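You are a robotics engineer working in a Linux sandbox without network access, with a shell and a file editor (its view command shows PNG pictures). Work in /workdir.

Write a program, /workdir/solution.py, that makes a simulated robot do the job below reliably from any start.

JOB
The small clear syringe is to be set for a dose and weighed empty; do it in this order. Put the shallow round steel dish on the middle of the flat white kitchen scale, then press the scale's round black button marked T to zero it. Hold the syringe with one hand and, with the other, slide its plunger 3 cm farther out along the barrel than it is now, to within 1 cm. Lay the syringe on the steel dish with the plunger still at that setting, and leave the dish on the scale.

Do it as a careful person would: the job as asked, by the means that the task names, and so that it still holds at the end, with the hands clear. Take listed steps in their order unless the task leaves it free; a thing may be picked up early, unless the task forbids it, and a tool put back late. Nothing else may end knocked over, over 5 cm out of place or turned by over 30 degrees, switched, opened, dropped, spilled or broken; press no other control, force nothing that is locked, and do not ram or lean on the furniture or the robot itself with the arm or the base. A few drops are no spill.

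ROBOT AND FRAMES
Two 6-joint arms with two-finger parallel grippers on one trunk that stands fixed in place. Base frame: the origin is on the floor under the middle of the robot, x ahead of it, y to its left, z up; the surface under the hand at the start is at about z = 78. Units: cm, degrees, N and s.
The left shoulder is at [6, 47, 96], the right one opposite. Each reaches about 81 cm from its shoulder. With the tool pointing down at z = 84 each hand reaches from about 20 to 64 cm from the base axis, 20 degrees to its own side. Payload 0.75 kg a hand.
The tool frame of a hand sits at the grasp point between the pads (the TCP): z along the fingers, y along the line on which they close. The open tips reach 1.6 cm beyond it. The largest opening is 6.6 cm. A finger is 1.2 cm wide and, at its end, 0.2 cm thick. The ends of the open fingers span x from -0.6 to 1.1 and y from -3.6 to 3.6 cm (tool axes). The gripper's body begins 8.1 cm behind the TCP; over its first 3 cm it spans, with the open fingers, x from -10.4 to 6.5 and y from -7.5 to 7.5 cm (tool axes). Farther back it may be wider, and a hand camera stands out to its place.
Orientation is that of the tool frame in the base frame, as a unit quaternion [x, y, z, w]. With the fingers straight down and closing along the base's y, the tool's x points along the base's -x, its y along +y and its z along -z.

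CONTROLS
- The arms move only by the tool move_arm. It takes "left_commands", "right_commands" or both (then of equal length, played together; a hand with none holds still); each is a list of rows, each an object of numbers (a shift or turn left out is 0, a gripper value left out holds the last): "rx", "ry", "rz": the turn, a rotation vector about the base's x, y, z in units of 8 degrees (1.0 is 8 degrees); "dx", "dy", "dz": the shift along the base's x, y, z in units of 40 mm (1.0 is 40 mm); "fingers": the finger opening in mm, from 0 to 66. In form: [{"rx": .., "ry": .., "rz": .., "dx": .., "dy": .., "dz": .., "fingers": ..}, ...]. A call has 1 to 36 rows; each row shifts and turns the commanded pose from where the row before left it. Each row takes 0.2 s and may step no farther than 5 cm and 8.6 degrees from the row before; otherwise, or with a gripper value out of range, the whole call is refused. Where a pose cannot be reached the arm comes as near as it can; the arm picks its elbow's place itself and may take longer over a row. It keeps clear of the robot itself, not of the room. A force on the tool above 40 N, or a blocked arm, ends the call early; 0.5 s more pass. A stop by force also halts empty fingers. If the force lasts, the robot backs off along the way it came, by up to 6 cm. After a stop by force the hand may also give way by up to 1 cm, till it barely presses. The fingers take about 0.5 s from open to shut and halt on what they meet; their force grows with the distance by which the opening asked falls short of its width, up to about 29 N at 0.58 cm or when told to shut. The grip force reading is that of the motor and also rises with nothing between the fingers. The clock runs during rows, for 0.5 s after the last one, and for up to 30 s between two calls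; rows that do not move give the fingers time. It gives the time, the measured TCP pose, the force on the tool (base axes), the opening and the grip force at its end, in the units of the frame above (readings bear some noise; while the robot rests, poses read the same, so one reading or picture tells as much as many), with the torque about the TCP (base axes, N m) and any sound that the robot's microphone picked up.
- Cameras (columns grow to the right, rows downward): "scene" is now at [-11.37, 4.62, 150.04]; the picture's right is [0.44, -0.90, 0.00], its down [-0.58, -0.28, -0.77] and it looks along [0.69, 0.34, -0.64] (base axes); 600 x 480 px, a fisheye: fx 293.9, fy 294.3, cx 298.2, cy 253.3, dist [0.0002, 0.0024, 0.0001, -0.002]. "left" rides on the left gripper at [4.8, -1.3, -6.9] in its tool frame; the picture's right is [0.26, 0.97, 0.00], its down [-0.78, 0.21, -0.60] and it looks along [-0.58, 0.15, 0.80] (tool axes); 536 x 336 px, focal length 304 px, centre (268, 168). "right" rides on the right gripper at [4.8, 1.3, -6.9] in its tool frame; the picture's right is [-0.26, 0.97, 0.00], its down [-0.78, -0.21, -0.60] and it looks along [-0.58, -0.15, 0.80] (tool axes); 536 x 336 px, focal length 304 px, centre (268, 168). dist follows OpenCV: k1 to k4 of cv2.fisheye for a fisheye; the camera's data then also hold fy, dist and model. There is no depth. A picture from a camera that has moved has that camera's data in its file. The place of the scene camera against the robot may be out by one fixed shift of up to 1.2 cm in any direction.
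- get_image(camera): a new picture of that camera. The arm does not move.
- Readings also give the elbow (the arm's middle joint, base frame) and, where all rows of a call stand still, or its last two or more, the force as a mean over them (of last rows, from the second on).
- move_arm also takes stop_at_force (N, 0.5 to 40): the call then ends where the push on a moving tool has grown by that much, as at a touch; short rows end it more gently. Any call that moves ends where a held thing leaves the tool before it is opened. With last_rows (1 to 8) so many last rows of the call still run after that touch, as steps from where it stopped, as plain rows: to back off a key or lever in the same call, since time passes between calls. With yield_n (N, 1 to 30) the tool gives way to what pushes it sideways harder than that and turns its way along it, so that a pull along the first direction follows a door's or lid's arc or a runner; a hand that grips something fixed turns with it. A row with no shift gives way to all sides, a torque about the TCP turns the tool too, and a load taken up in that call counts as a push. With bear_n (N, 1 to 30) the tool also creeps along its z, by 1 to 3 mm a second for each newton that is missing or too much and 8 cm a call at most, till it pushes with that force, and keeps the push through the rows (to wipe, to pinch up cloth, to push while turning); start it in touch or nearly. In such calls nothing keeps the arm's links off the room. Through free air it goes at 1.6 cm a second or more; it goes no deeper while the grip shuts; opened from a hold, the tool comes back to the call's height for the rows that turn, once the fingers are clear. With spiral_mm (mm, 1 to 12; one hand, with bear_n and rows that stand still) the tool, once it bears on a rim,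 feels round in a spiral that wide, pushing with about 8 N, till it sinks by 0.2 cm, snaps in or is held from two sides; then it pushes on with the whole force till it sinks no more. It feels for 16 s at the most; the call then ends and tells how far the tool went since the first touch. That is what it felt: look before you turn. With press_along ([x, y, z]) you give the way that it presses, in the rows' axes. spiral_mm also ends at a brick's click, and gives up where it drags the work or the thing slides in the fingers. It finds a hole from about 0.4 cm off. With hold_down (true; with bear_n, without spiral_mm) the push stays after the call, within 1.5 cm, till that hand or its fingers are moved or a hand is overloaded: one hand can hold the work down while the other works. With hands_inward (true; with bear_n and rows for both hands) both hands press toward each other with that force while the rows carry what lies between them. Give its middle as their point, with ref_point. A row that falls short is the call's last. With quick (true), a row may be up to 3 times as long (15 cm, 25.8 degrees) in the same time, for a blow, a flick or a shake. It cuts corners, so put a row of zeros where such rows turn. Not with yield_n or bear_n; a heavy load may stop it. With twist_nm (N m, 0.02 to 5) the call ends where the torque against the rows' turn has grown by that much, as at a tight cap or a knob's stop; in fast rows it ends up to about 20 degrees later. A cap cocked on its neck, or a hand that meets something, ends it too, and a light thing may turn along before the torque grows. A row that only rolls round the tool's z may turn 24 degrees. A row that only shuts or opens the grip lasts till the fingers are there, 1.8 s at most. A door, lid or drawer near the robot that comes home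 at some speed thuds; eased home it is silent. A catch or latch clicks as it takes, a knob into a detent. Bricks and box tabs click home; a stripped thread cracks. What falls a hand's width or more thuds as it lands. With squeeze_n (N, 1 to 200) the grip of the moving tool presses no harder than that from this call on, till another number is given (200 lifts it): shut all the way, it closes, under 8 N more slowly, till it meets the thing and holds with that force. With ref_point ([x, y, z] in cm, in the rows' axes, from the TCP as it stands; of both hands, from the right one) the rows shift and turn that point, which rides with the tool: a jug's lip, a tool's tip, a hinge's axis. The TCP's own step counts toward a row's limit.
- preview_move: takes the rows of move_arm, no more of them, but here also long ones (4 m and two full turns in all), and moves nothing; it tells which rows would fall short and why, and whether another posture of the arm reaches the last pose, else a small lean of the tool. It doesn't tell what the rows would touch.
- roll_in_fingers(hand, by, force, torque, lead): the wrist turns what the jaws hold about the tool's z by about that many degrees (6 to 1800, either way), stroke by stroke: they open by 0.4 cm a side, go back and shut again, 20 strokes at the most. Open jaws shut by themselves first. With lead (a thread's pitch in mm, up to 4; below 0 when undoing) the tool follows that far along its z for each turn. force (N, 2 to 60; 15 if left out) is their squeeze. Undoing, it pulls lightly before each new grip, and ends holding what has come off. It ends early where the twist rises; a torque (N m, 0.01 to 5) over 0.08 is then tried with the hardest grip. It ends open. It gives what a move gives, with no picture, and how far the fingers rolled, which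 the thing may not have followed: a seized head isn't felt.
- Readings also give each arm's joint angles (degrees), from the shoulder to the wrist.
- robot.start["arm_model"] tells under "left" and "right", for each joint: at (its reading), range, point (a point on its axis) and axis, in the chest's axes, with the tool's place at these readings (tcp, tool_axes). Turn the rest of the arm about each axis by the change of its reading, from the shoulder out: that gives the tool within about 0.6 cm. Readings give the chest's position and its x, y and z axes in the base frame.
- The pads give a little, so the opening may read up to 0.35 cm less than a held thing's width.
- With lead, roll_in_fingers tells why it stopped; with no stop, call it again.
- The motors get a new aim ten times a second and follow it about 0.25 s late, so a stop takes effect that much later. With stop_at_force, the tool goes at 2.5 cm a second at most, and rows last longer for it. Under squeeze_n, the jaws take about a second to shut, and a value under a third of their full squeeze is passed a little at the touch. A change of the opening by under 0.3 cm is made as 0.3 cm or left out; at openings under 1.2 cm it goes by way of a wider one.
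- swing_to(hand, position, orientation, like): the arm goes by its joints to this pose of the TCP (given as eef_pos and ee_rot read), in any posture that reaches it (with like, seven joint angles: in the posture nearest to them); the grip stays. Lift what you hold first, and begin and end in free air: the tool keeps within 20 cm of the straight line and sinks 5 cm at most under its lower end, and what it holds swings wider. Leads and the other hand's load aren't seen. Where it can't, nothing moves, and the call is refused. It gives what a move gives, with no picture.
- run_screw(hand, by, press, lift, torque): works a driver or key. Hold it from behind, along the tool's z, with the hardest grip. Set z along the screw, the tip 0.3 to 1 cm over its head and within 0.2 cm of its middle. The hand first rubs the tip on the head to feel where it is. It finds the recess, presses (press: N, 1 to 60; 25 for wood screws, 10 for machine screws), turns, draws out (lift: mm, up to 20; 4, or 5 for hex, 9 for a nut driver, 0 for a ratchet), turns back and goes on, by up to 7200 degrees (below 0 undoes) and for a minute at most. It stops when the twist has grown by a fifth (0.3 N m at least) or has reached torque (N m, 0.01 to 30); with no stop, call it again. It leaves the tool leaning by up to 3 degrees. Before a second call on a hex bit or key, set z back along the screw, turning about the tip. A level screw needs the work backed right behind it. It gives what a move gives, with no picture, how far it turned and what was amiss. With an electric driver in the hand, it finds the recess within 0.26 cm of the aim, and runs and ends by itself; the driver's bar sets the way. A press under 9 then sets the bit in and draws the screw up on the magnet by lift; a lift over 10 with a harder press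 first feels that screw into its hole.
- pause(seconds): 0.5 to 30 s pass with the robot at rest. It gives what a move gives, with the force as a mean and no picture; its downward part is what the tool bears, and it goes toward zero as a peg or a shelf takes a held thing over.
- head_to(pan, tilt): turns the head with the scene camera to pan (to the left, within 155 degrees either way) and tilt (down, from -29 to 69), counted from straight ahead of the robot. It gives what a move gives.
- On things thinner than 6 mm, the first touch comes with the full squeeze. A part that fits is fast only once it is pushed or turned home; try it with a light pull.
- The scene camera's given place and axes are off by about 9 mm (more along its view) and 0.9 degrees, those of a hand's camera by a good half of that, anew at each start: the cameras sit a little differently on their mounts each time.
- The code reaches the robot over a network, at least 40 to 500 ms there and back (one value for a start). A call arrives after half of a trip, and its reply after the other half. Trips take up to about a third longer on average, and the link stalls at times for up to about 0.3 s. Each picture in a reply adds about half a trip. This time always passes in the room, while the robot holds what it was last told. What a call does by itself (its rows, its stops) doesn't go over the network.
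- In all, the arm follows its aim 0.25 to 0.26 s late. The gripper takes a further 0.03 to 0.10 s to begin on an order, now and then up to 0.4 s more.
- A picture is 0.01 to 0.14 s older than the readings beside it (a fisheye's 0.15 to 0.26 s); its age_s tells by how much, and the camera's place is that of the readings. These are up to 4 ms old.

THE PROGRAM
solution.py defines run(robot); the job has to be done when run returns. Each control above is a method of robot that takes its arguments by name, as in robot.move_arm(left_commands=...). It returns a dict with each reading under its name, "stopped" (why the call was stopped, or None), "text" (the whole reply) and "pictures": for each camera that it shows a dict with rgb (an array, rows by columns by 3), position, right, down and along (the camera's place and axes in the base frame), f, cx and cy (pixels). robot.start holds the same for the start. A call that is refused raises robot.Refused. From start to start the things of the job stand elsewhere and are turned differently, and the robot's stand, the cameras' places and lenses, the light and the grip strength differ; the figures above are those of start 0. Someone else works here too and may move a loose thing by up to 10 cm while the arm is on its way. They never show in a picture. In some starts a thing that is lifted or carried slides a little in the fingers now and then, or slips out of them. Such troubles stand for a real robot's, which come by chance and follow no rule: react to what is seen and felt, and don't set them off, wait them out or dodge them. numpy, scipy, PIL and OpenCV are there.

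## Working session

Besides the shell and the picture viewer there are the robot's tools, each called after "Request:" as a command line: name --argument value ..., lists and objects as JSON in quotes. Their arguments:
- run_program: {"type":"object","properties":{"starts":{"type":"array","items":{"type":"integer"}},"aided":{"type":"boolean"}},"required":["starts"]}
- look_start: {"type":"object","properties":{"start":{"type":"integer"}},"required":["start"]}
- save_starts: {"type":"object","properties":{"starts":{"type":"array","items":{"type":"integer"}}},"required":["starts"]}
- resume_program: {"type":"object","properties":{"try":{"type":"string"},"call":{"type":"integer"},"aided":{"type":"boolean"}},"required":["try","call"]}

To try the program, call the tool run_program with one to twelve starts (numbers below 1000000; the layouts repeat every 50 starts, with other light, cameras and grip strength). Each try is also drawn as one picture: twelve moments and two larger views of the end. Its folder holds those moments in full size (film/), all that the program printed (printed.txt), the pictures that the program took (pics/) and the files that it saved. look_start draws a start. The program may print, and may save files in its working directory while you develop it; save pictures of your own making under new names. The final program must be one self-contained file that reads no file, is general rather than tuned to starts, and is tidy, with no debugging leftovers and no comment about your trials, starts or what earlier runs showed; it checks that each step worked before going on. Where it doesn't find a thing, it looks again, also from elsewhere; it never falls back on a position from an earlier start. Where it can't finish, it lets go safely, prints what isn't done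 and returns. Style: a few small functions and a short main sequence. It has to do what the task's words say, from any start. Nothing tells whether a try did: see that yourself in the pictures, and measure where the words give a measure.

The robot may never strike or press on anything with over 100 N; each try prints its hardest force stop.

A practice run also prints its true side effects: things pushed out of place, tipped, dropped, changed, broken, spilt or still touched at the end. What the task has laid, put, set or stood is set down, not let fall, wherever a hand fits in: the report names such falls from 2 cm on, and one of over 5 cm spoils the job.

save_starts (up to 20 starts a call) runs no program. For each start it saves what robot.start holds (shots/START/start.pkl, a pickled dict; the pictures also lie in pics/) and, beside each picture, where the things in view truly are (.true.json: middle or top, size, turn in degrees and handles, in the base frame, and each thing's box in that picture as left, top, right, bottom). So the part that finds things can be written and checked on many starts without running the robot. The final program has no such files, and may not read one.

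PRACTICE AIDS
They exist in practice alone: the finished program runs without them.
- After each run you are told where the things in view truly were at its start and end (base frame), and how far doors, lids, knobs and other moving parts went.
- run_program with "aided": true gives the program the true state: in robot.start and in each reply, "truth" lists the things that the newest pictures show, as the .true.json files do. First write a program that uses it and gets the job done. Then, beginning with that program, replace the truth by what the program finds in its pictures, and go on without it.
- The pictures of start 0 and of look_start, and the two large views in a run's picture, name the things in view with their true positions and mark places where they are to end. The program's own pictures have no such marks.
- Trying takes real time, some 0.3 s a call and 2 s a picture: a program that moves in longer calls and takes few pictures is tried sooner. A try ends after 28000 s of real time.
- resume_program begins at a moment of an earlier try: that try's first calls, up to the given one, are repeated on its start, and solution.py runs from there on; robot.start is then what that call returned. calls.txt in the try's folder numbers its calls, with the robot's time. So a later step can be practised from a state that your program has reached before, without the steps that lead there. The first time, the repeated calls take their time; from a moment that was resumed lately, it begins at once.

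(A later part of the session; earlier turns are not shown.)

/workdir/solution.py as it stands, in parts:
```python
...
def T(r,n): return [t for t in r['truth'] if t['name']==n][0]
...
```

View /workdir/v/a.png

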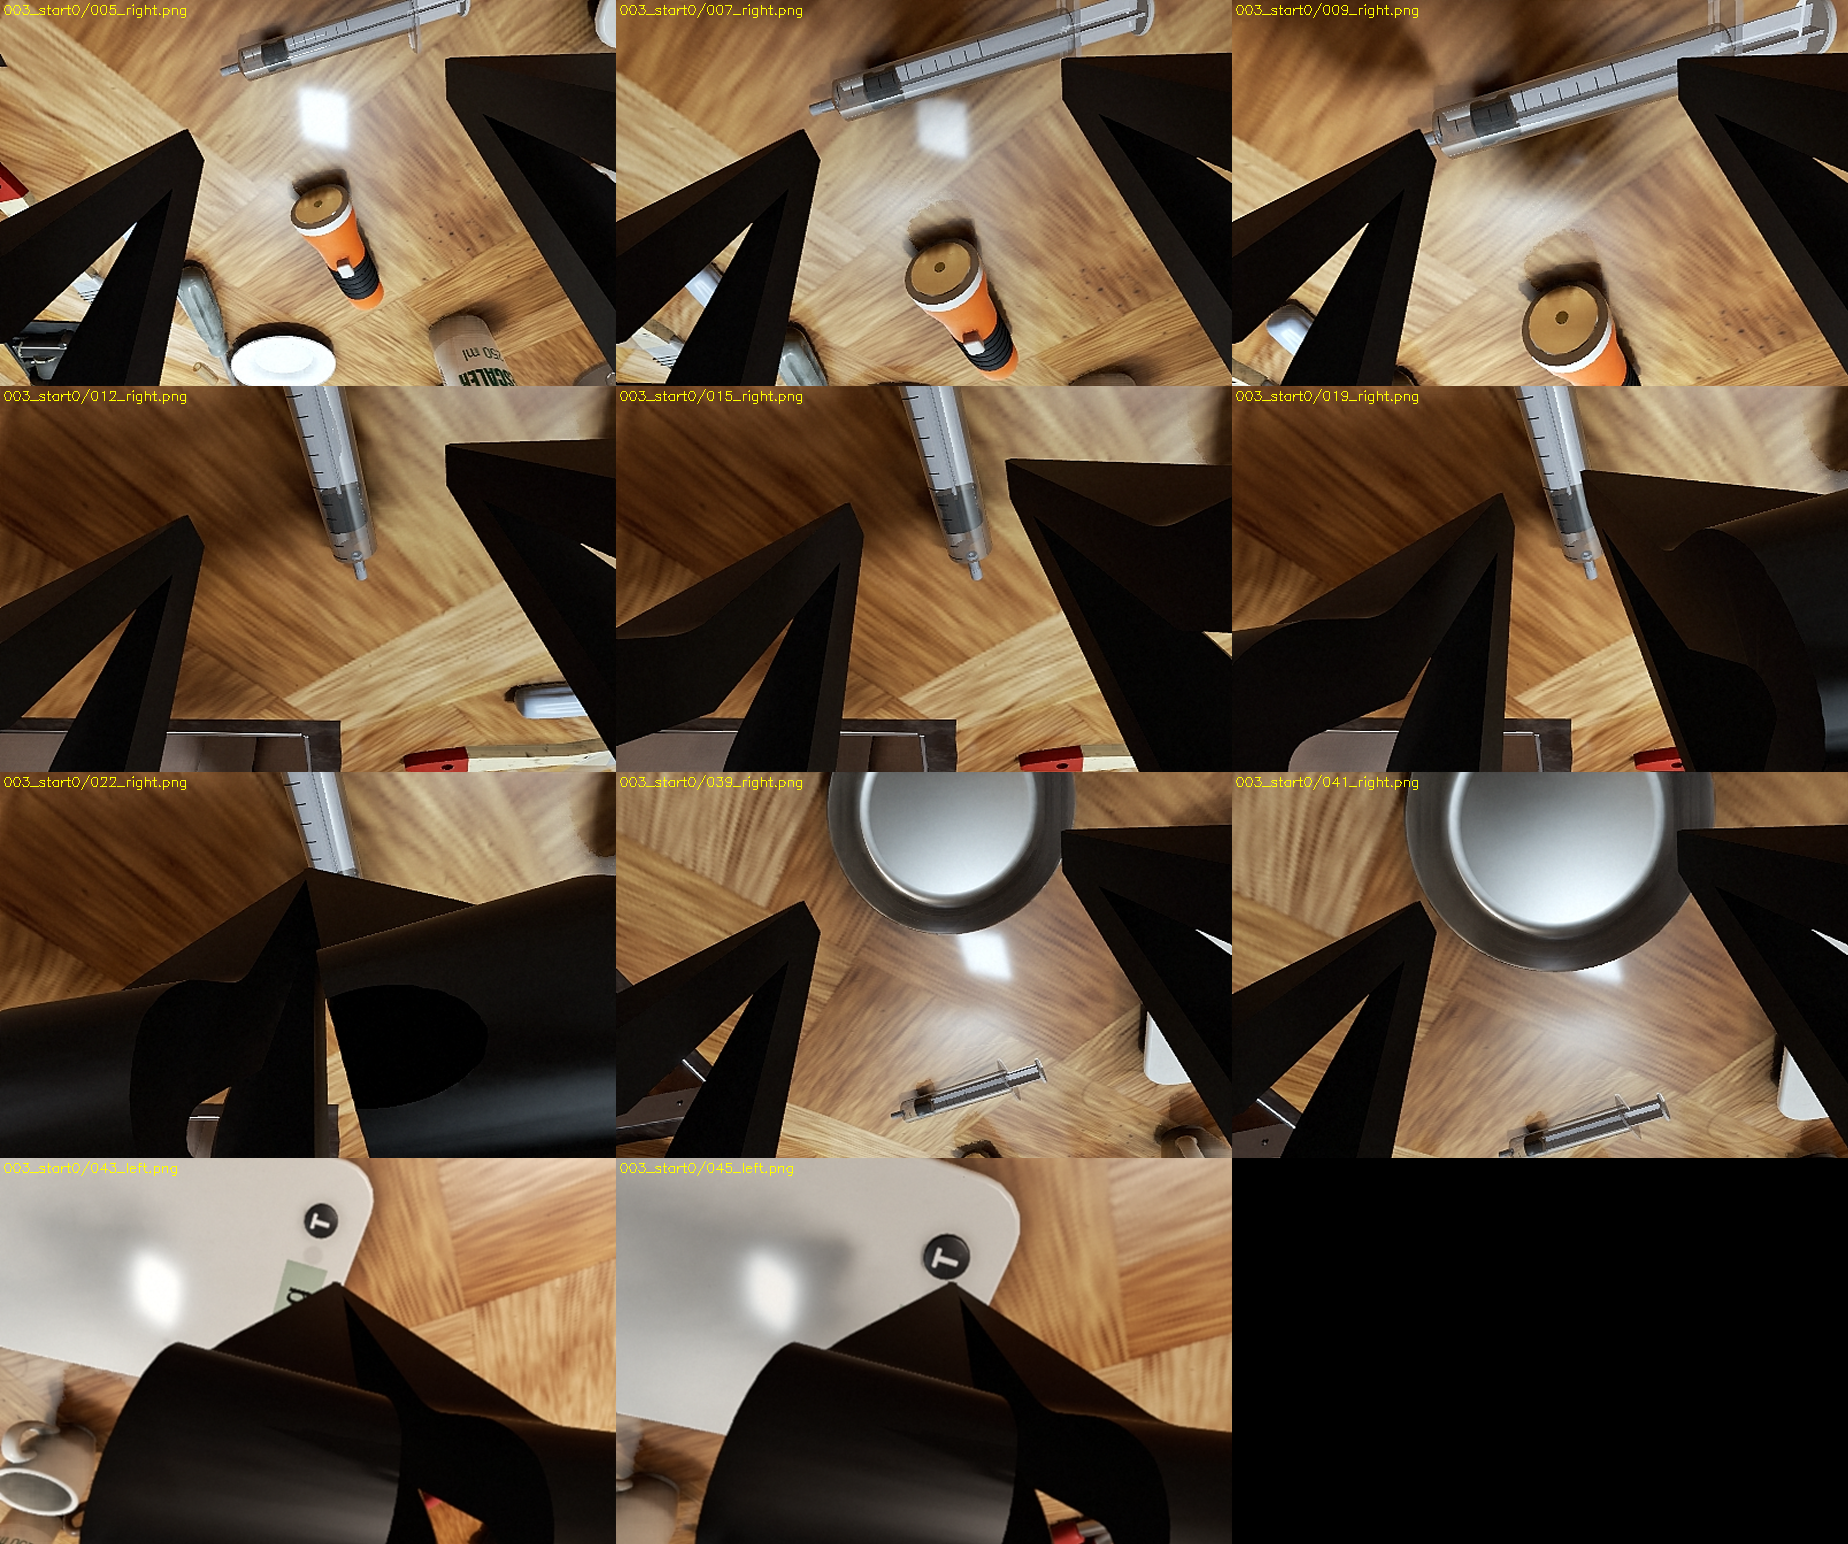

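View /workdir/v/b.png

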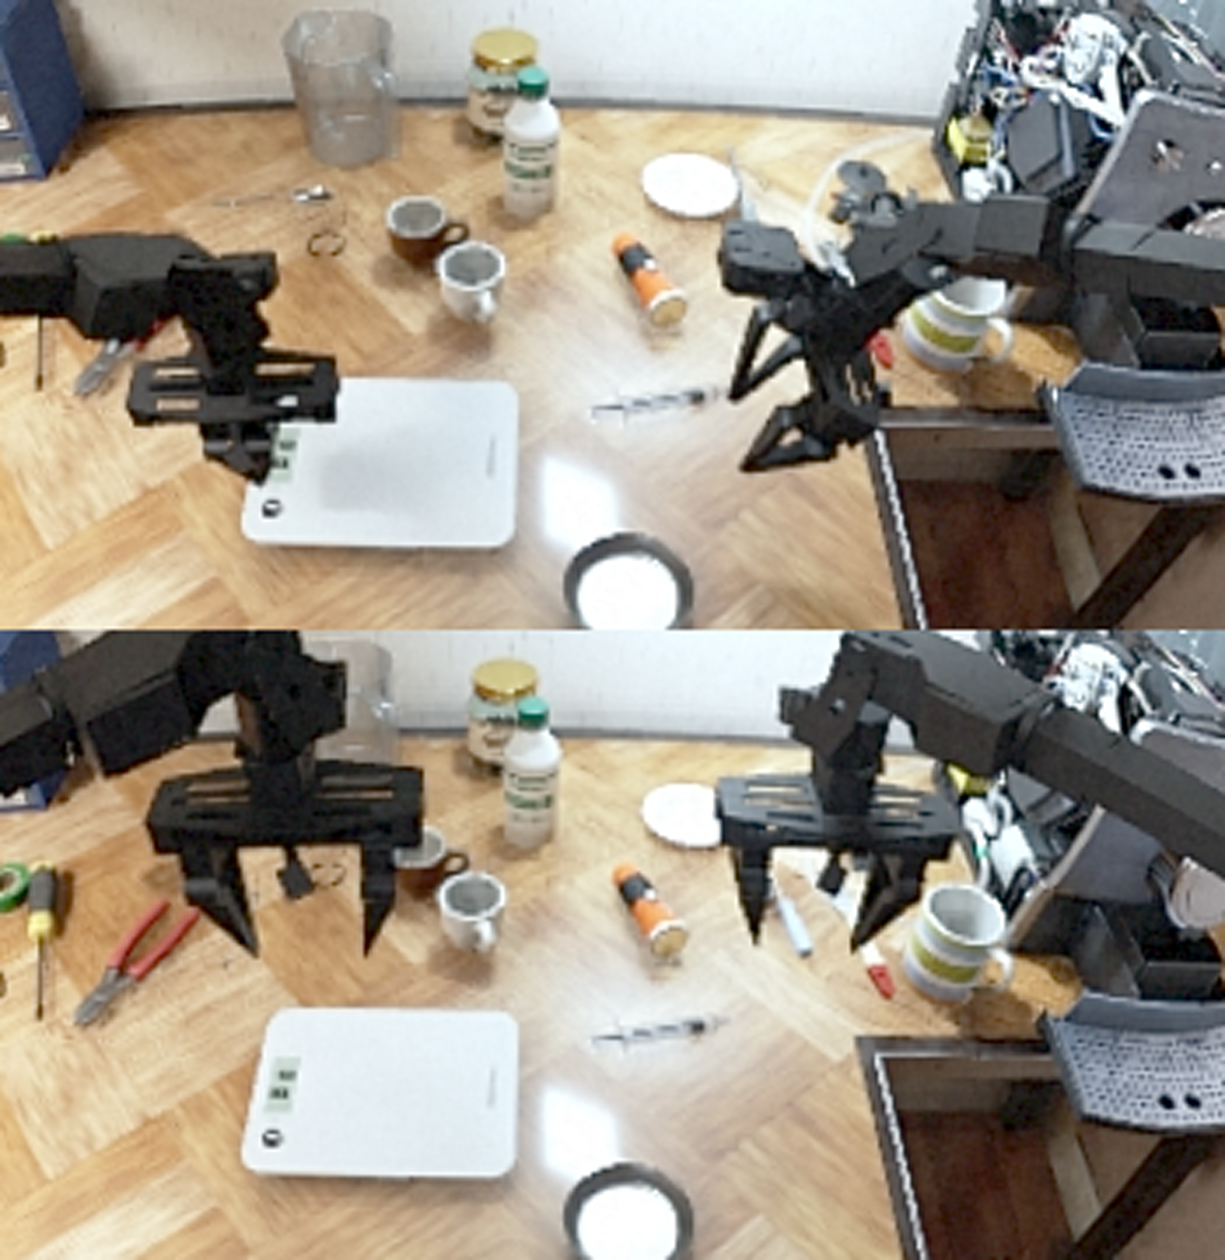

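```bash
cd /workdir; cat > mkmap.py <<'E'
# offline only: bundle-adjust the start pictures into a map of the bench top
import json,pickle,numpy as np,cv2
from scipy.optimize import least_squares
from scipy.sparse import lil_matrix
from scipy.spatial.transform import Rotation as Rot
np.set_printoptions(precision=2,suppress=True,linewidth=200)
sift=cv2.SIFT_create(1500,contrastThreshold=0.015)
cl=cv2.createCLAHE(3,(4,4))
def feats(rgb):
    g=cv2.cvtColor(rgb,cv2.COLOR_RGB2GRAY); hsv=cv2.cvtColor(cv2.GaussianBlur(rgb,(0,0),2),cv2.COLOR_RGB2HSV)
    m=((hsv[...,1]>50)&(hsv[...,2]>50)&(hsv[...,0]<25)).astype('uint8'); m=cv2.erode(m,np.ones((7,7)))
    k,d=sift.detectAndCompute(cl.apply(g),m)
    return np.array([x.pt for x in k]),d
def rays(uv): return np.c_[(uv[:,0]-267.5)/304,(uv[:,1]-167.5)/304,np.ones(len(uv))]
if __name__=='__main__':
    V=[]
    for s in range(40):
        d=pickle.load(open(f'shots/{s}/start.pkl','rb'))
        sc=[t for t in json.load(open(f'shots/{s}/pics/000_scene.true.json'))['things'] if t['name']=='kitchen scale'][0]['centre']
        off=np.array([sc[0],sc[1],0])
        for c,n in (('left','kitchen scale tare button'),('right','torch switch')):
            p=d['pictures'][c]; uv,de=feats(p['rgb']); anc=None
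            for t in json.load(open(f'shots/{s}/pics/000_{c}.true.json'))['things']:
                if t['name']==n and 'box' in t and t['box'][1]>0 and t['box'][3]<335:
                    b=t['box']; anc=(np.array([[(b[0]+b[2])/2-.5,(b[1]+b[3])/2-.5]]),np.array(t['centre'])-off+([0,0,.1] if c=='left' else 0))
            V.append(dict(s=s,c=c,R=np.array([p['right'],p['down'],p['along']]).T,p=p['position']-off,uv=uv,de=de,anc=anc,tcp=np.array(d[c+'_eef_pos'])-off))
    def hit(R,p,uv,z=78):
        r=rays(uv)@R.T; return p+r*((z-p[2])/r[:,2])[:,None]
    bf=cv2.BFMatcher(); M=[]
    rng=np.random.default_rng(0)
    for i,a in enumerate(V):
        A=hit(a['R'],a['p'],a['uv'])
        js=sorted(range(len(V)),key=lambda j:np.linalg.norm(V[j]['p']-a['p']))
        for j in list(js[1:4])+list(rng.choice(js[4:],8,replace=False)):
            b=V[j]; B=hit(b['R'],b['p'],b['uv'])
            m=[(x.queryIdx,x.trainIdx) for x,y in bf.knnMatch(a['de'],b['de'],k=2) if x.distance<.8*y.distance]
            if len(m)<12: continue
            m=np.array(m); m=m[np.linalg.norm(A[m[:,0]]-B[m[:,1]],axis=1)<12]
            if len(m)<12: continue
            H,inl=cv2.findHomography(a['uv'][m[:,0]],b['uv'][m[:,1]],cv2.RANSAC,1.5)
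            if H is None or inl.sum()<14: continue
            m=m[inl[:,0]>0]; M.append((i,j,m))
    print(len(M))
    def poses(x):
        x=x.reshape(-1,6); return [(Rot.from_rotvec(y[:3]).as_matrix()@v['R'],v['p']+y[3:]) for v,y in zip(V,x)]
    sub=[(i,j,m[rng.permutation(len(m))[:25]]) for i,j,m in M]
    def pr(R,p,P):
        q=(P-p)@R; return np.c_[q[:,0]/q[:,2]*304+267.5,q[:,1]/q[:,2]*304+167.5]
    def res(x,sp=False):
        P=poses(x); out=[];dep=[]
        for i,j,m in sub:
            out.append((pr(*P[j],hit(*P[i],V[i]['uv'][m[:,0]]))-V[j]['uv'][m[:,1]]).ravel());dep.append((i,j))
        for i,v in enumerate(V):
            if v['anc']: out.append((pr(*P[i],v['anc'][1][None])-v['anc'][0]).ravel());dep.append((i,))
            out.append(x[6*i:6*i+6]/[.3,.3,.3,5,5,5]);dep.append((i,))
        if sp:
            S=lil_matrix((sum(map(len,out)),len(x)),dtype=int);k=0
            for o,d in zip(out,dep):
                for i in d: S[k:k+len(o),6*i:6*i+6]=1
                k+=len(o)
            return S
        return np.concatenate(out)
    x=np.zeros(6*len(V)); S=res(x,True).tocsr()
    from scipy.optimize._numdiff import approx_derivative,group_columns
    import scipy.sparse as sps
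    g=group_columns(S)
    for it in range(14):
        r=res(x); J=approx_derivative(res,x,method='2-point',abs_step=1e-6,sparsity=(S,g)); c=max(1,30/2**it); w=1/(1+(r/c)**2)
        x-=np.linalg.solve((J.T@sps.diags(w)@J).toarray(),J.T@(w*r))
    print(np.median(abs(r)))
    P=poses(x); pts=[];des=[]
    for i,j,m in M:
        e=np.linalg.norm(pr(*P[j],hit(*P[i],V[i]['uv'][m[:,0]]))-V[j]['uv'][m[:,1]],axis=1)
        V[i].setdefault('ok',set()).update(m[e<1.2,0])
    for v,p in zip(V,P):
        k=sorted(v.get('ok',[]))
        if k: pts.append(hit(*p,v['uv'][k]));des.append(v['de'][k])
    pickle.dump((np.vstack(pts),np.vstack(des)),open('map.pkl','wb'))
    pickle.dump({(v['s'],v['c']):p for v,p in zip(V,P)},open('startposes.pkl','wb'))
    E={'left':[],'right':[]}
    for v,y,p in zip(V,x.reshape(-1,6),P):
        tcp=p[1]+Rot.from_rotvec(y[:3]).apply(v['tcp']-v['p'])-v['tcp']
        E[v['c']].append([*np.degrees(y[:3]),*y[3:],*tcp])
    for c,e in E.items():
        e=np.array(e); print(c,'mean',e.mean(0),'sd',e.std(0)); print(e[:8])
E
time python3 mkmap.py
```

```text
533
0.2463651533218041
left mean [-0.93  0.21  0.1  -0.12 -0.04  0.24 -0.15 -0.15  0.21] sd [2.   1.85 2.26 0.5  0.45 0.48 0.49 0.52 0.4 ]
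[[-1.15  0.61  0.97  0.23 -0.51  0.14  0.14 -0.58  0.06]
 [-0.57 -2.59  0.91 -0.07 -0.54 -0.12  0.22 -0.53  0.09]
 [-0.06  1.26 -1.02  0.18  0.18  0.53  0.05  0.09  0.43]
 [ 0.59 -2.    0.26  0.36  0.2   0.03  0.6   0.3   0.21]
 [ 3.17 -3.42  1.62  0.52 -0.42 -0.48  0.89  0.1  -0.11]
 [-3.95  3.59 -0.08  0.27  0.86  0.61 -0.18  0.36  0.25]
 [ 3.02 -0.29 -4.2  -0.22  0.35  0.4  -0.09  0.37  0.49]
 [-1.48 -0.83 -0.6   0.22  0.26 -0.1   0.33  0.03 -0.06]]
right mean [-0.46  0.25 -0.03  0.06 -0.06  0.18  0.02 -0.12  0.18] sd [1.93 2.12 2.27 0.53 0.49 0.74 0.49 0.52 0.68]
[[ 1.33  1.78 -1.32  0.99 -0.8   0.2   0.75 -0.74  0.03]
 [ 0.24 -0.66 -2.03 -0.34  0.44  0.13 -0.32  0.3   0.18]
 [-2.48  0.88  0.45  1.16 -0.48 -1.36  1.06 -0.75 -1.37]
 [-1.05 -0.87 -0.98 -0.33 -0.08 -0.1  -0.25 -0.29 -0.  ]
 [-1.52 -0.11  3.08 -0.13 -0.09  0.86 -0.05 -0.02  0.9 ]
 [ 0.89 -2.18 -0.26 -0.43  0.38 -0.63 -0.17  0.47 -0.46]
 [-2.85 -2.05 -1.39  0.35  0.57  0.07  0.55  0.11  0.31]
 [-3.38 -1.16  1.56  0.07 -0.06 -0.36  0.25 -0.32 -0.17]]
real	0m37.298s
user	0m42.205s
sys	0m1.749s
```

```bash
cd /workdir; cat > fing.py <<'E'
import pickle,numpy as np,cv2
from scipy.spatial.transform import Rotation as Rot
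np.set_printoptions(precision=3,suppress=True,linewidth=200)
tiles=[]
for c in ('left','right'):
    rel=[]
    for s in range(40):
        d=pickle.load(open(f'shots/{s}/start.pkl','rb')); p=d['pictures'][c]
        R=Rot.from_quat(d[c+'_ee_rot']).as_matrix()
        rel.append(np.r_[R.T@(p['position']-d[c+'_eef_pos']),R.T@p['right'],R.T@p['down'],R.T@p['along']])
    m=np.mean(rel,0); print(c,m,np.std(rel,0)[:4])
    C=m[3:].reshape(3,3)
    # mean silhouette, drawn on the plane of each pad
    for side in (-1,1):
        acc=0
        xs=np.arange(-3,3,.015); zs=np.arange(2.6,-3.5,-.015); X,Z=np.meshgrid(xs,zs)
        q=(np.dstack([X,X*0+side*3.3,Z])-m[:3])@C.T
        u=(q[...,0]/q[...,2]*304+267.5).astype('f'); v=(q[...,1]/q[...,2]*304+167.5).astype('f')
        for s in range(40):
            im=cv2.imread(f'shots/{s}/pics/000_{c}.png'); acc=acc+cv2.remap((im.max(2)<45).astype('f'),u,v,1)/40
        t=cv2.cvtColor((255*(1-acc)).astype('uint8'),cv2.COLOR_GRAY2BGR); t[(acc>.46)&(acc<.56)]=(0,0,255)
        for k in range(-3,3):
            cv2.line(t,(int((k+3)/.015),0),(int((k+3)/.015),500),(0,160,0) if k else (255,0,0),1); cv2.line(t,(0,int((2.6-k)/.015)),(500,int((2.6-k)/.015)),(0,160,0) if k else (255,0,0),1)
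        tiles.append(t)
cv2.imwrite('v/a.png',np.hstack(tiles))
E
python3 fing.py
```

```text
left [ 4.771 -1.259 -7.001  0.256  0.967 -0.001 -0.776  0.205 -0.597 -0.576  0.153  0.803] [0.044 0.043 0.024 0.001]
right [ 4.776  1.264 -6.882 -0.256  0.967 -0.    -0.776 -0.206 -0.597 -0.577 -0.153  0.803] [0.051 0.046 0.043 0.001]
```

View /workdir/v/a.png

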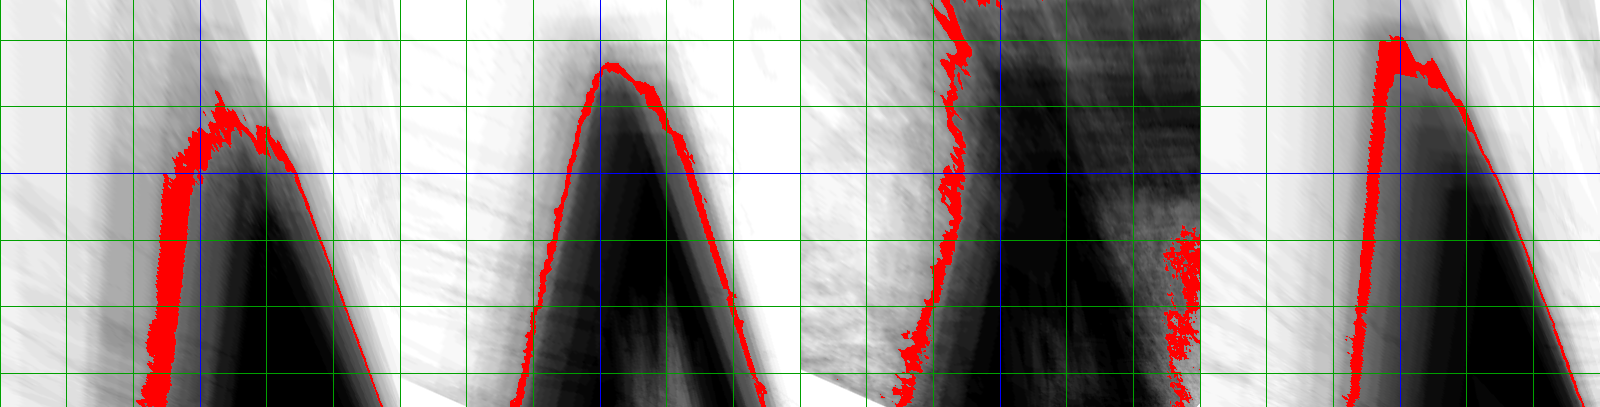

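```bash
cd /workdir; cat > solution.py <<'E'
import numpy as np, pickle
from scipy.spatial.transform import Rotation as Rot
np.set_printoptions(precision=2,suppress=True,linewidth=200)
def T(r,n): return [t for t in r['truth'] if t['name']==n][0]
def ori(yaw,lean): return Rot.from_rotvec([lean[1],-lean[0],0],degrees=True)*Rot.from_euler('z',yaw,degrees=True)*Rot.from_quat([0,1,0,0])
LOG=[]
class A:
    def __init__(s,robot,h):
        s.r=robot;s.h=h;s.p=np.array(robot.start[h+'_eef_pos']);s.R=Rot.from_quat(robot.start[h+'_ee_rot']);s.yaw=0;s.lean=np.zeros(2)
        s.S=np.array([6,47 if h=='left' else -47,96.])
    def go(s,p,yaw=None,lean=None,f=None,step=3,pic=False,**k):
        yaw=s.yaw if yaw is None else yaw; lean=s.lean if lean is None else np.array(lean,float); p=np.array(p,float)
        n=int(max(1,np.ceil(np.linalg.norm(p-s.p)/step),np.ceil((abs(yaw-s.yaw)+np.linalg.norm(lean-s.lean))/7)))
        rows=[];d=(p-s.p)/n
        for i in range(1,n+1):
            R=ori(s.yaw+(yaw-s.yaw)*i/n,s.lean+(lean-s.lean)*i/n); w=(R*s.R.inv()).as_rotvec(degrees=True); s.R=R
            row=dict(zip(('dx','dy','dz','rx','ry','rz'),map(float,[*d/4,*w/8])))
            if f is not None: row['fingers']=f
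            rows.append(row)
        for i in range(0,n,36): o=s.r.move_arm(**{s.h+'_commands':rows[i:i+36]},**k)
        s.p=p;s.yaw=yaw;s.lean=lean
        if o['stopped']: print(o['stopped'])
        LOG.append(dict(h=s.h,p=p,q=s.R.as_quat(),o={k:v for k,v in o.items() if k not in('pictures','truth')},pic=s.r.get_image(camera=s.h)['pictures'][s.h] if pic else None))
        return o
def run(robot):
    rng=np.random.default_rng(int(robot.start['left_eef_pos'][0]*100))
    L=A(robot,'left');R=A(robot,'right')
    L.go([33,30,101],pic=True);R.go([33,-30,101],pic=True)
    robot.head_to(pan=0,tilt=50); robot.pause(seconds=.5)
    o=robot.get_image(camera='scene')
    sy=np.array(T(o,'syringe')['centre']); di=np.array(T(o,'screw dish')['centre']); sc=np.array(T(o,'kitchen scale')['centre'])
    for a,cs in ((R,[sy]*9+[di]*2),(L,[di]*5+[sc]*3+[(sy+di)/2]*3)):
        for c in cs:
            for _ in range(200):
                p=c+np.r_[rng.uniform(-3,3,2),rng.uniform(7,16)]
                hd=np.degrees(np.arctan2(*(p-a.S)[1::-1])); yaw=hd+rng.uniform(-145,145); lean=rng.uniform(-25,25,2)
                if np.linalg.norm(lean)<30 and np.linalg.norm(p-20*ori(yaw,lean).apply([0,0,1])-a.S)<57: break
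            else: continue
            a.go(np.r_[a.p[:2],max(a.p[2],93)]); a.go(np.r_[p[:2],max(p[2],93)],yaw,lean)
            a.go(p,pic=True)
            a.go(p+rng.uniform(-1,1,3)); a.go(p+rng.uniform(-1.5,1.5,3),pic=rng.random()<.4)
        a.go(np.r_[a.p[:2],98]); a.go([33,30 if a is L else -30,101],0,[0,0])
    pickle.dump(dict(log=LOG,model=robot.start['arm_model'],truth=o['truth']),open('log.pkl','wb'))
E
```

```text
(no output)
```

Request:
run_program --starts '[1,2,3,5]' --aided true

```text
start 1: the program ran to its end; ended at 211 s after 152 calls; force stops 0; side effects: none; picture: runs/004_start1/film.png
truly, at the start (base frame, cm): screw dish middle [34.6, 1.8, 79.2], turned -91.0 degrees; kitchen scale pan top [50.0, 10.2, 79.8], turned 180.0 degrees; kitchen scale tare button middle [44.5, 20.6, 79.9], slid to -0.0 (shut 0.0, open 0.2); syringe middle [48.1, -8.7, 78.8], turned -76.0 degrees; syringe plunger middle [48.9, -12.0, 78.9], slid to 1.0 (shut 0.0, open 5.4); kitchen scale middle [50.0, 12.0, 78.9], turned 180.0 degrees
truly, at the end (base frame, cm): screw dish middle [34.6, 1.8, 79.2], turned -91.0 degrees; kitchen scale pan top [50.0, 10.2, 79.8], turned 180.0 degrees; syringe middle [48.1, -8.7, 78.8], turned -76.0 degrees; syringe plunger middle [48.9, -12.0, 78.9], slid to 1.0 (shut 0.0, open 5.4); kitchen scale middle [50.0, 12.0, 78.9], turned 180.0 degrees; striped mug middle [63.6, -40.9, 82.5], turned -149.0 degrees; drip grid middle [51.0, -59.9, 81.3], turned 180.0 degrees; coffee spout middle [59.2, -60.6, 92.6], slid to 0.0 (shut 0.0, open 1.2); pliers middle [65.2, 39.2, 78.8], turned 158.0 degrees; blue screwdriver middle [73.7, -25.6, 78.7], turned -172.0 degrees; flat brush middle [70.8,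 -32.7, 78.4], turned -170.0 degrees
truly, parts that move: kitchen scale tare button slides from 0 (shut) to 2 (open) mm: -0 at the start, -0 to -0 on the way, -0 at the end; syringe plunger slides from 0 (shut) to 54 (open) mm: 10 at the start, 10 to 10 on the way, 10 at the end; coffee spout slides from 0 (shut) to 12 (open) mm: 0 at the start, 0 to 0 on the way, 0 at the end; rinse key slides from 0 (shut) to 2 (open) mm: -0 at the start, -0 to -0 on the way, -0 at the end; torch switch slides from 0 (shut) to 6 (open) mm: -0 at the start, -0 to -0 on the way, -0 at the end

start 2: the program ran to its end; ended at 206 s after 151 calls; force stops 0; side effects: none; picture: runs/004_start2/film.png
truly, at the start (base frame, cm): screw dish middle [31.3, -4.0, 79.2], turned -180.0 degrees; kitchen scale pan top [45.0, 15.2, 79.8], turned 180.0 degrees; kitchen scale tare button middle [39.5, 25.6, 79.9], slid to -0.0 (shut 0.0, open 0.2); syringe middle [41.2, -15.5, 78.8], turned 110.0 degrees; syringe plunger middle [40.1, -12.3, 78.9], slid to 1.0 (shut 0.0, open 5.4); kitchen scale middle [45.0, 17.0, 78.9], turned 180.0 degrees; casing screw middle [60.7, 33.7, 78.2], turned -20.0 degrees; casing screw middle [63.6, 31.9, 78.2], turned -125.0 degrees; espresso cup middle [63.0, 10.0, 80.8], turned -160.0 degrees; casing screw middle [67.1, 34.3, 78.2], turned -80.0 degrees; pliers middle [60.2, 44.2, 78.8], turned 158.0 degrees; espresso cup middle [71.0, 15.0, 80.8], turned -90.0 degrees; casing screw middle [69.3, 32.7, 78.2], turned -160.0 degrees; worn piston seal middle [73.0, 26.0, 78.2], turned -180.0 degrees; torch switch middle [66.3, -6.4, 81.6], slid to -0.0 (shut 0.0, open 0.6); pocket torch middle [67.2, -6.1, 79.7], turned 20.0 degrees
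truly, at the end (base frame, cm): screw dish middle [31.3, -4.0, 79.2], turned -180.0 degrees; kitchen scale pan top [45.0, 15.2, 79.8], turned 180.0 degrees; syringe middle [41.2, -15.5, 78.8], turned 110.0 degrees; syringe plunger middle [40.1, -12.3, 78.9], slid to 1.0 (shut 0.0, open 5.4); kitchen scale middle [45.0, 17.0, 78.9], turned 180.0 degrees; striped mug middle [58.6, -35.9, 82.5], turned -149.0 degrees; drip grid middle [46.0, -54.9, 81.3], turned -180.0 degrees; pliers middle [60.2, 44.2, 78.8], turned 158.0 degrees; drip tray middle [55.3, -56.2, 80.5], slid to 11.5 (shut 0.0, open 23.0); flat brush middle [65.9, -27.6, 78.4], turned -170.0 degrees; blue screwdriver middle [68.8, -20.6, 78.7], turned -172.0 degrees; espresso cup middle [63.0, 10.0, 80.8], turned -160.0 degrees; grounds box middle [59.0, -57.4, 83.3], turned -180.0 degrees; hex key middle [55.5, 61.5, 78.2], turned -65.0 degrees
truly, parts that move: kitchen scale tare button slides from 0 (shut) to 2 (open) mm: -0 at the start, -0 to -0 on the way, -0 at the end; syringe plunger slides from 0 (shut) to 54 (open) mm: 10 at the start, 10 to 10 on the way, 10 at the end; torch switch slides from 0 (shut) to 6 (open) mm: -0 at the start, -0 to -0 on the way, -0 at the end; coffee spout slides from 0 (shut) to 12 (open) mm: 0 at the start, 0 to 0 on the way, 0 at the end; drip tray slides from 0 (shut) to 230 (open) mm: 115 at the start, 115 to 115 on the way, 115 at the end; aroma dial turns from 0 (shut) to 120 (open) degrees: 0 at the start, 0 to 0 on the way, 0 at the end

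start 3: the program ran to its end; ended at 159 s after 136 calls; force stops 0; side effects: none; picture: runs/004_start3/film.png
truly, at the start (base frame, cm): screw dish middle [30.4, -11.8, 79.2], turned -21.0 degrees; kitchen scale pan top [40.0, 10.2, 79.8], turned 180.0 degrees; kitchen scale tare button middle [34.5, 20.6, 79.9], slid to -0.0 (shut 0.0, open 0.2); syringe middle [43.7, -15.1, 78.8], turned 6.0 degrees; syringe plunger middle [47.1, -14.8, 78.9], slid to 1.0 (shut 0.0, open 5.4); kitchen scale middle [40.0, 12.0, 78.9], turned 180.0 degrees; espresso cup middle [58.0, 5.0, 80.8], turned -160.0 degrees; casing screw middle [55.7, 28.7, 78.2], turned -20.0 degrees; casing screw middle [58.6, 26.9, 78.2], turned -125.0 degrees; espresso cup middle [66.0, 10.0, 80.8], turned -90.0 degrees; casing screw middle [62.1, 29.2, 78.2], turned -80.0 degrees; torch switch middle [61.3, -11.5, 81.6], slid to -0.0 (shut 0.0, open 0.6); casing screw middle [64.3, 27.7, 78.2], turned -160.0 degrees; pliers middle [55.2, 39.2, 78.8], turned 158.0 degrees; pocket torch middle [62.2, -11.1, 79.7], turned 20.0 degrees; worn piston seal middle [68.0, 21.0, 78.2], turned 180.0 degrees
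truly, at the end (base frame, cm): screw dish middle [30.4, -11.8, 79.2], turned -21.0 degrees; kitchen scale pan top [40.0, 10.2, 79.8], turned 180.0 degrees; kitchen scale tare button middle [34.5, 20.6, 79.9], slid to -0.0 (shut 0.0, open 0.2); syringe middle [43.7, -15.1, 78.8], turned 6.0 degrees; syringe plunger middle [47.1, -14.8, 78.9], slid to 1.0 (shut 0.0, open 5.4); kitchen scale middle [40.0, 12.0, 78.9], turned 180.0 degrees; striped mug middle [53.6, -40.9, 82.5], turned -149.0 degrees; casing screw middle [55.7, 28.7, 78.2], turned -20.0 degrees; pliers middle [55.2, 39.2, 78.8], turned 158.0 degrees; casing screw middle [58.6, 26.9, 78.2], turned -125.0 degrees; blue screwdriver middle [63.7, -25.6, 78.7], turned -172.0 degrees; flat brush middle [60.8, -32.7, 78.4], turned -170.0 degrees; drip grid middle [41.0, -59.9, 81.3], turned 180.0 degrees; hex key middle [50.5, 56.5, 78.2], turned -65.0 degrees; flat screwdriver middle [58.0, 49.5, 79.5], turned -163.0 degrees; pocket torch middle [62.2, -11.1, 79.7], turned 20.0 degrees
truly, parts that move: kitchen scale tare button slides from 0 (shut) to 2 (open) mm: -0 at the start, -0 to -0 on the way, -0 at the end; syringe plunger slides from 0 (shut) to 54 (open) mm: 10 at the start, 10 to 10 on the way, 10 at the end; torch switch slides from 0 (shut) to 6 (open) mm: -0 at the start, -0 to -0 on the way, -0 at the end; drip tray slides from 0 (shut) to 230 (open) mm: 115 at the start, 115 to 115 on the way, 115 at the end

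start 5: the program ran to its end; ended at 155 s after 132 calls; force stops 0; side effects: none; picture: runs/004_start5/film.png
truly, at the start (base frame, cm): screw dish middle [39.6, -5.4, 79.2], turned -178.0 degrees; kitchen scale pan top [45.0, 10.2, 79.8], turned 180.0 degrees; kitchen scale tare button middle [39.5, 20.6, 79.9], slid to -0.0 (shut 0.0, open 0.2); syringe middle [51.8, -17.8, 78.8], turned -139.0 degrees; syringe plunger middle [49.3, -20.0, 78.9], slid to 1.0 (shut 0.0, open 5.4); kitchen scale middle [45.0, 12.0, 78.9], turned 180.0 degrees; striped mug middle [58.6, -40.9, 82.5], turned -149.0 degrees; espresso cup middle [63.0, 5.0, 80.8], turned -160.0 degrees; blue screwdriver middle [68.7, -25.6, 78.7], turned -172.0 degrees; torch switch middle [66.3, -11.5, 81.6], slid to -0.0 (shut 0.0, open 0.6); flat brush middle [65.8, -32.7, 78.4], turned -170.0 degrees; pocket torch middle [67.2, -11.1, 79.7], turned 20.0 degrees; casing screw middle [60.7, 28.7, 78.2], turned -20.0 degrees; drip grid middle [46.0, -59.9, 81.3], turned 180.0 degrees; casing screw middle [63.6, 26.9, 78.2], turned -125.0 degrees; espresso cup middle [71.0, 10.0, 80.8], turned -90.0 degrees
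truly, at the end (base frame, cm): screw dish middle [39.6, -5.4, 79.2], turned -178.0 degrees; kitchen scale pan top [45.0, 10.2, 79.8], turned 180.0 degrees; syringe middle [51.8, -17.8, 78.8], turned -139.0 degrees; syringe plunger middle [49.3, -20.0, 78.9], slid to 1.0 (shut 0.0, open 5.4); kitchen scale middle [45.0, 12.0, 78.9], turned 180.0 degrees; striped mug middle [58.6, -40.9, 82.5], turned -149.0 degrees; pliers middle [60.2, 39.2, 78.8], turned 158.0 degrees; drip grid middle [46.0, -59.9, 81.3], turned 180.0 degrees; coffee spout middle [54.2, -60.6, 92.6], slid to 0.0 (shut 0.0, open 1.2); blue screwdriver middle [68.7, -25.6, 78.7], turned -172.0 degrees; flat brush middle [65.8, -32.7, 78.4], turned -170.0 degrees; flat screwdriver middle [63.0, 49.5, 79.5], turned -163.0 degrees; pocket torch middle [67.2, -11.1, 79.7], turned 20.0 degrees; drip tray middle [55.2, -61.3, 80.5], slid to 11.5 (shut 0.0, open 23.0); espresso cup middle [63.0, 5.0, 80.8], turned -160.0 degrees
truly, parts that move: kitchen scale tare button slides from 0 (shut) to 2 (open) mm: -0 at the start, -0 to -0 on the way, -0 at the end; syringe plunger slides from 0 (shut) to 54 (open) mm: 10 at the start, 10 to 10 on the way, 10 at the end; torch switch slides from 0 (shut) to 6 (open) mm: -0 at the start, -0 to -0 on the way, -0 at the end; coffee spout slides from 0 (shut) to 12 (open) mm: 0 at the start, 0 to 0 on the way, 0 at the end; drip tray slides from 0 (shut) to 230 (open) mm: 115 at the start, 115 to 115 on the way, 115 at the end
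```

```bash
cd /workdir; cat > pnp.py <<'E'
# offline only: true camera pose of a hand picture from the bench map
import pickle,numpy as np,cv2
from mkmap import feats
from scipy.spatial.transform import Rotation as Rot
PTS,DES=pickle.load(open('/workdir/map.pkl','rb'))
K=np.array([[304,0,267.5],[0,304,167.5],[0,0,1.]])
def true_pose(pic,scale_xy):
    P=PTS+[scale_xy[0],scale_xy[1],0]; R=np.array([pic['right'],pic['down'],pic['along']]).T; p=np.array(pic['position'])
    uv,de=feats(pic['rgb'])
    if de is None or len(de)<10: return None
    q=(P-p)@R; pu=q[:,:2]/np.maximum(q[:,2:],1e-3)*304+[267.5,167.5]
    k=np.where((abs(pu[:,0]-268)<340)&(abs(pu[:,1]-168)<240))[0]
    if len(k)<10: return None
    mask=(np.linalg.norm(uv[:,None]-pu[k][None],axis=2)<70).astype('uint8')
    m=np.array([(x[0].queryIdx,k[x[0].trainIdx]) for x in cv2.BFMatcher().knnMatch(de,DES[k],k=1,mask=mask) if len(x) and x[0].distance<260])
    if len(m)<10: return None
    H,inl=cv2.findHomography(P[m[:,1],:2],uv[m[:,0]],cv2.RANSAC,2.0,maxIters=5000)
    if H is None or inl.sum()<14: return None
    m=m[inl[:,0]>0]
    ok,rv,tv=cv2.solvePnP(P[m[:,1]],uv[m[:,0]],K,None,Rot.from_matrix(R.T).as_rotvec().reshape(3,1),(-R.T@p).reshape(3,1),True)
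    Rt=Rot.from_rotvec(rv.ravel()).as_matrix().T
    return Rt,-Rt@tv.ravel(),len(m)
E
cat > an1.py <<'E'
import pickle,numpy as np,sys
from pnp import *
np.set_printoptions(precision=2,suppress=True,linewidth=200)
def jac(m,q):
    R=Rot.identity(); t=np.zeros(3); ax=[];pt=[]
    for a,p,d in zip(m['axis'],m['point'],np.array(q)-m['at']):
        a=np.array(a,float);p=np.array(p)
        if not a.any(): continue
        ax.append(R.apply(a));pt.append(R.apply(p)+t)
        r=Rot.from_rotvec(a*d,degrees=True); t=t+R.apply(p-r.apply(p)); R=R*r
    tcp=R.apply(m['tcp'])+t
    return np.array([np.r_[np.cross(a,tcp-p)*np.pi/180,a] for a,p in zip(ax,pt)]).T,tcp+[0,0,96]
if __name__=='__main__':
  for s in (1,2,3,5):
    D=pickle.load(open(f'runs/004_start{s}/log.pkl','rb')); sc=[t for t in D['truth'] if t['name']=='kitchen scale'][0]['centre']
    for h in ('left','right'):
        E=[];dq=[];prev=None;TE=[];fk=[]
        for l in D['log']:
            if l['h']!=h: continue
            o=l['o'];q=np.array(o[h+'_joint angles']);J,tcp=jac(D['model'][h],q); fk.append(tcp-o[h+'_eef_pos'])
            Rm=Rot.from_quat(o[h+'_ee_rot'])
            e=np.linalg.solve(J,np.r_[l['p']-o[h+'_eef_pos'],(Rot.from_quat(l['q'])*Rm.inv()).as_rotvec(degrees=True)])
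            if prev is not None: E.append(e);dq.append(np.delete(q-prev,2))
            prev=q
            if l['pic']:
                r=true_pose(l['pic'],sc); l['true']=r
                if r and r[2]>25:
                    pic=l['pic'];R=np.array([pic['right'],pic['down'],pic['along']]).T; dR=Rot.from_matrix(r[0]@R.T)
                    t=r[1]+dR.apply(o[h+'_eef_pos']-pic['position'])-o[h+'_eef_pos']
                    TE.append([*dR.as_rotvec(degrees=True),*Rm.inv().apply(dR.as_rotvec(degrees=True)),*t,*np.delete(q,2),r[2]])
        E=np.array(E);dq=np.array(dq)
        print(s,h,'+',np.array([np.median(E[dq[:,j]>.5,j]) for j in range(6)]),'-',np.array([np.median(E[dq[:,j]<-.5,j]) for j in range(6)]),'sd',np.array([np.std(E[dq[:,j]>.5,j]) for j in range(6)]),'fk',np.abs(fk).max(0))
        TE=np.array(TE); print('   n',len(TE),'mean',TE.mean(0)[:9],'sd',TE.std(0)[:9])
        if s==1 and h=='right': print(TE)
    pickle.dump(D,open(f'runs/004_start{s}/log2.pkl','wb'))
E
python3 an1.py
```

```text
1 left + [ 0.37  0.99 -0.55 -0.21 -0.36  0.72] - [ 0.11 -1.32 -1.6  -0.95 -0.87  0.25] sd [0.38 0.59 1.23 0.95 1.39 0.84] fk [0.06 0.07 0.07]
   n 16 mean [-0.29 -2.05  0.36  0.03 -0.39 -0.08 -0.12 -0.43  0.07] sd [0.71 0.46 0.57 1.66 1.56 0.33 0.25 0.18 0.2 ]
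1 right + [ 0.38  0.7   0.15 -0.57  0.26  0.52] - [ 0.2  -2.02 -0.91 -0.85 -0.3   0.32] sd [0.35 1.16 1.37 0.9  1.87 0.75] fk [0.06 0.07 0.06]
   n 15 mean [ 0.33 -0.73 -1.79  0.24  0.38  1.75 -0.13  0.11  0.31] sd [0.65 0.63 0.28 0.77 0.93 0.18 0.14 0.1  0.08]
[[  -0.01   -0.6    -1.97   -0.02   -0.59    1.97   -0.13    0.04    0.33   32.2    -6.1   107.2     0.4    79.9    32.2   196.  ]
 [   0.05   -1.72   -2.03    1.01    1.51    1.94    0.03    0.18    0.3    46.7    41.4    51.     -3.5    81.    -93.2   128.  ]
 [  -0.04   -2.06   -2.04    0.57    1.94    2.08    0.13    0.17    0.21   42.9    48.     52.      1.5    83.3  -123.4   106.  ]
 [  -0.01   -0.17   -1.82    0.41   -0.65    1.65   -0.15    0.02    0.25   40.     43.3    63.4     9.4    55.3    25.4    86.  ]
 [   0.23   -0.11   -1.76    0.28   -0.54    1.68   -0.24   -0.      0.33   41.6    29.4    88.5     4.2    42.2    27.4   116.  ]
 [  -0.8    -0.3    -2.03    0.93   -0.56    1.92   -0.09   -0.05    0.2    35.7    41.     61.6    18.3    72.6     5.5   164.  ]
 [   1.29   -0.93   -1.66   -1.13    0.89    1.79   -0.16    0.25    0.41   43.3    35.8    72.5    -4.8    59.6   132.6   263.  ]
 [   0.19   -1.37   -2.02    0.97    1.41    1.75    0.      0.11    0.4    41.2    30.1    75.6    -0.3    58.7   -97.7   127.  ]
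 [   0.14   -1.43   -2.      0.96    1.49    1.71    0.02    0.12    0.44   40.7    28.4    77.5    -0.3    58.6   -98.4   137.  ]
 [   0.57   -0.2    -1.85   -0.9    -0.01    1.72   -0.14    0.05    0.32   34.9    35.3    77.2    15.9    52.8    89.6   144.  ]
 [   0.23   -0.86   -1.7     0.93   -0.26    1.67   -0.21    0.11    0.34   45.5    34.3    68.3   -13.4    63.9    -5.5   166.  ]
 [   0.34   -0.87   -1.64    0.88   -0.36    1.63   -0.2     0.09    0.33   45.4    36.     65.4   -13.3    64.2    -6.    137.  ]
 [   1.68   -0.14   -1.1    -0.88    1.14    1.41   -0.42    0.27    0.37   63.2    26.2    87.8    -8.7    39.4   146.7   130.  ]
 [   1.44   -0.15   -1.26   -0.83    0.88    1.48   -0.36    0.32    0.3    63.4    25.8    89.6    -8.9    39.6   147.    150.  ]
 [  -0.32   -0.1    -1.97    0.44   -0.59    1.86   -0.1     0.03    0.14   52.1    41.     60.7    15.     66.9    27.3   244.  ]]
2 left + [ 0.41 -0.36  1.3   0.54 -1.65 -0.07] - [-0.21 -2.24  0.81 -1.64 -1.18 -0.13] sd [0.35 0.51 1.33 1.03 1.56 1.14] fk [0.06 0.05 0.09]
   n 16 mean [ 0.91  0.64 -0.81  0.26  0.29  0.97  0.16  0.4   0.29] sd [0.43 0.32 0.19 0.78 0.72 0.14 0.14 0.18 0.1 ]
2 right + [ 0.2   0.84  0.35  0.24 -0.18  0.21] - [ 0.04 -1.49 -0.66  0.2  -0.45  0.15] sd [0.33 1.   1.65 0.72 1.72 0.51] fk [0.07 0.05 0.06]
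   n 16 mean [-2.22  0.91  0.36  1.31  0.13 -0.76  0.68 -0.91 -1.06] sd [0.28 0.5  0.47 1.6  1.23 0.2  0.77 0.63 0.27]
3 left + [ 0.67 -0.13  1.25  0.29 -0.88  0.75] - [ 0.16 -1.93  0.42 -1.02 -1.38  0.29] sd [0.36 0.72 0.85 0.98 1.46 0.92] fk [0.07 0.06 0.09]
   n 15 mean [ 0.29 -1.55 -0.07 -0.08 -0.51  0.37 -0.01 -0.09  0.23] sd [0.42 0.27 0.42 1.17 1.03 0.29 0.47 0.48 0.2 ]
3 right + [ 0.4   0.51  0.63 -0.33 -0.78  0.37] - [ 0.23 -2.28 -0.41  0.65 -1.11  0.18] sd [0.37 0.57 0.81 0.98 1.12 0.84] fk [0.07 0.07 0.08]
   n 17 mean [-1.09 -0.92 -0.44  0.59  0.59  0.42  0.12  0.11 -0.11] sd [0.44 0.47 0.29 0.58 1.15 0.45 0.43 0.34 0.18]
5 left + [ 0.56  0.83  0.65 -0.48 -1.34  0.22] - [ 0.22 -2.09  0.14 -0.69 -1.26  0.68] sd [0.22 0.77 1.14 0.7  1.7  0.66] fk [0.05 0.04 0.07]
   n 11 mean [-3.3   2.95  0.86  2.33  0.12 -2.03  0.2   0.3   0.43] sd [0.79 0.54 0.47 1.96 2.75 0.77 0.16 0.18 0.23]
5 right + [-0.54 -0.21  1.11 -0.16 -0.98 -0.78] - [-0.63 -2.47  0.27  1.12 -1.66 -1.13] sd [0.14 0.39 0.73 0.92 0.81 0.66] fk [0.06 0.06 0.08]
   n 16 mean [ 0.39 -2.07 -0.33 -0.66  0.46  0.05 -0.13  0.61 -0.28] sd [1.34 0.63 0.48 1.86 1.67 0.24 0.16 0.33 0.3 ]
```

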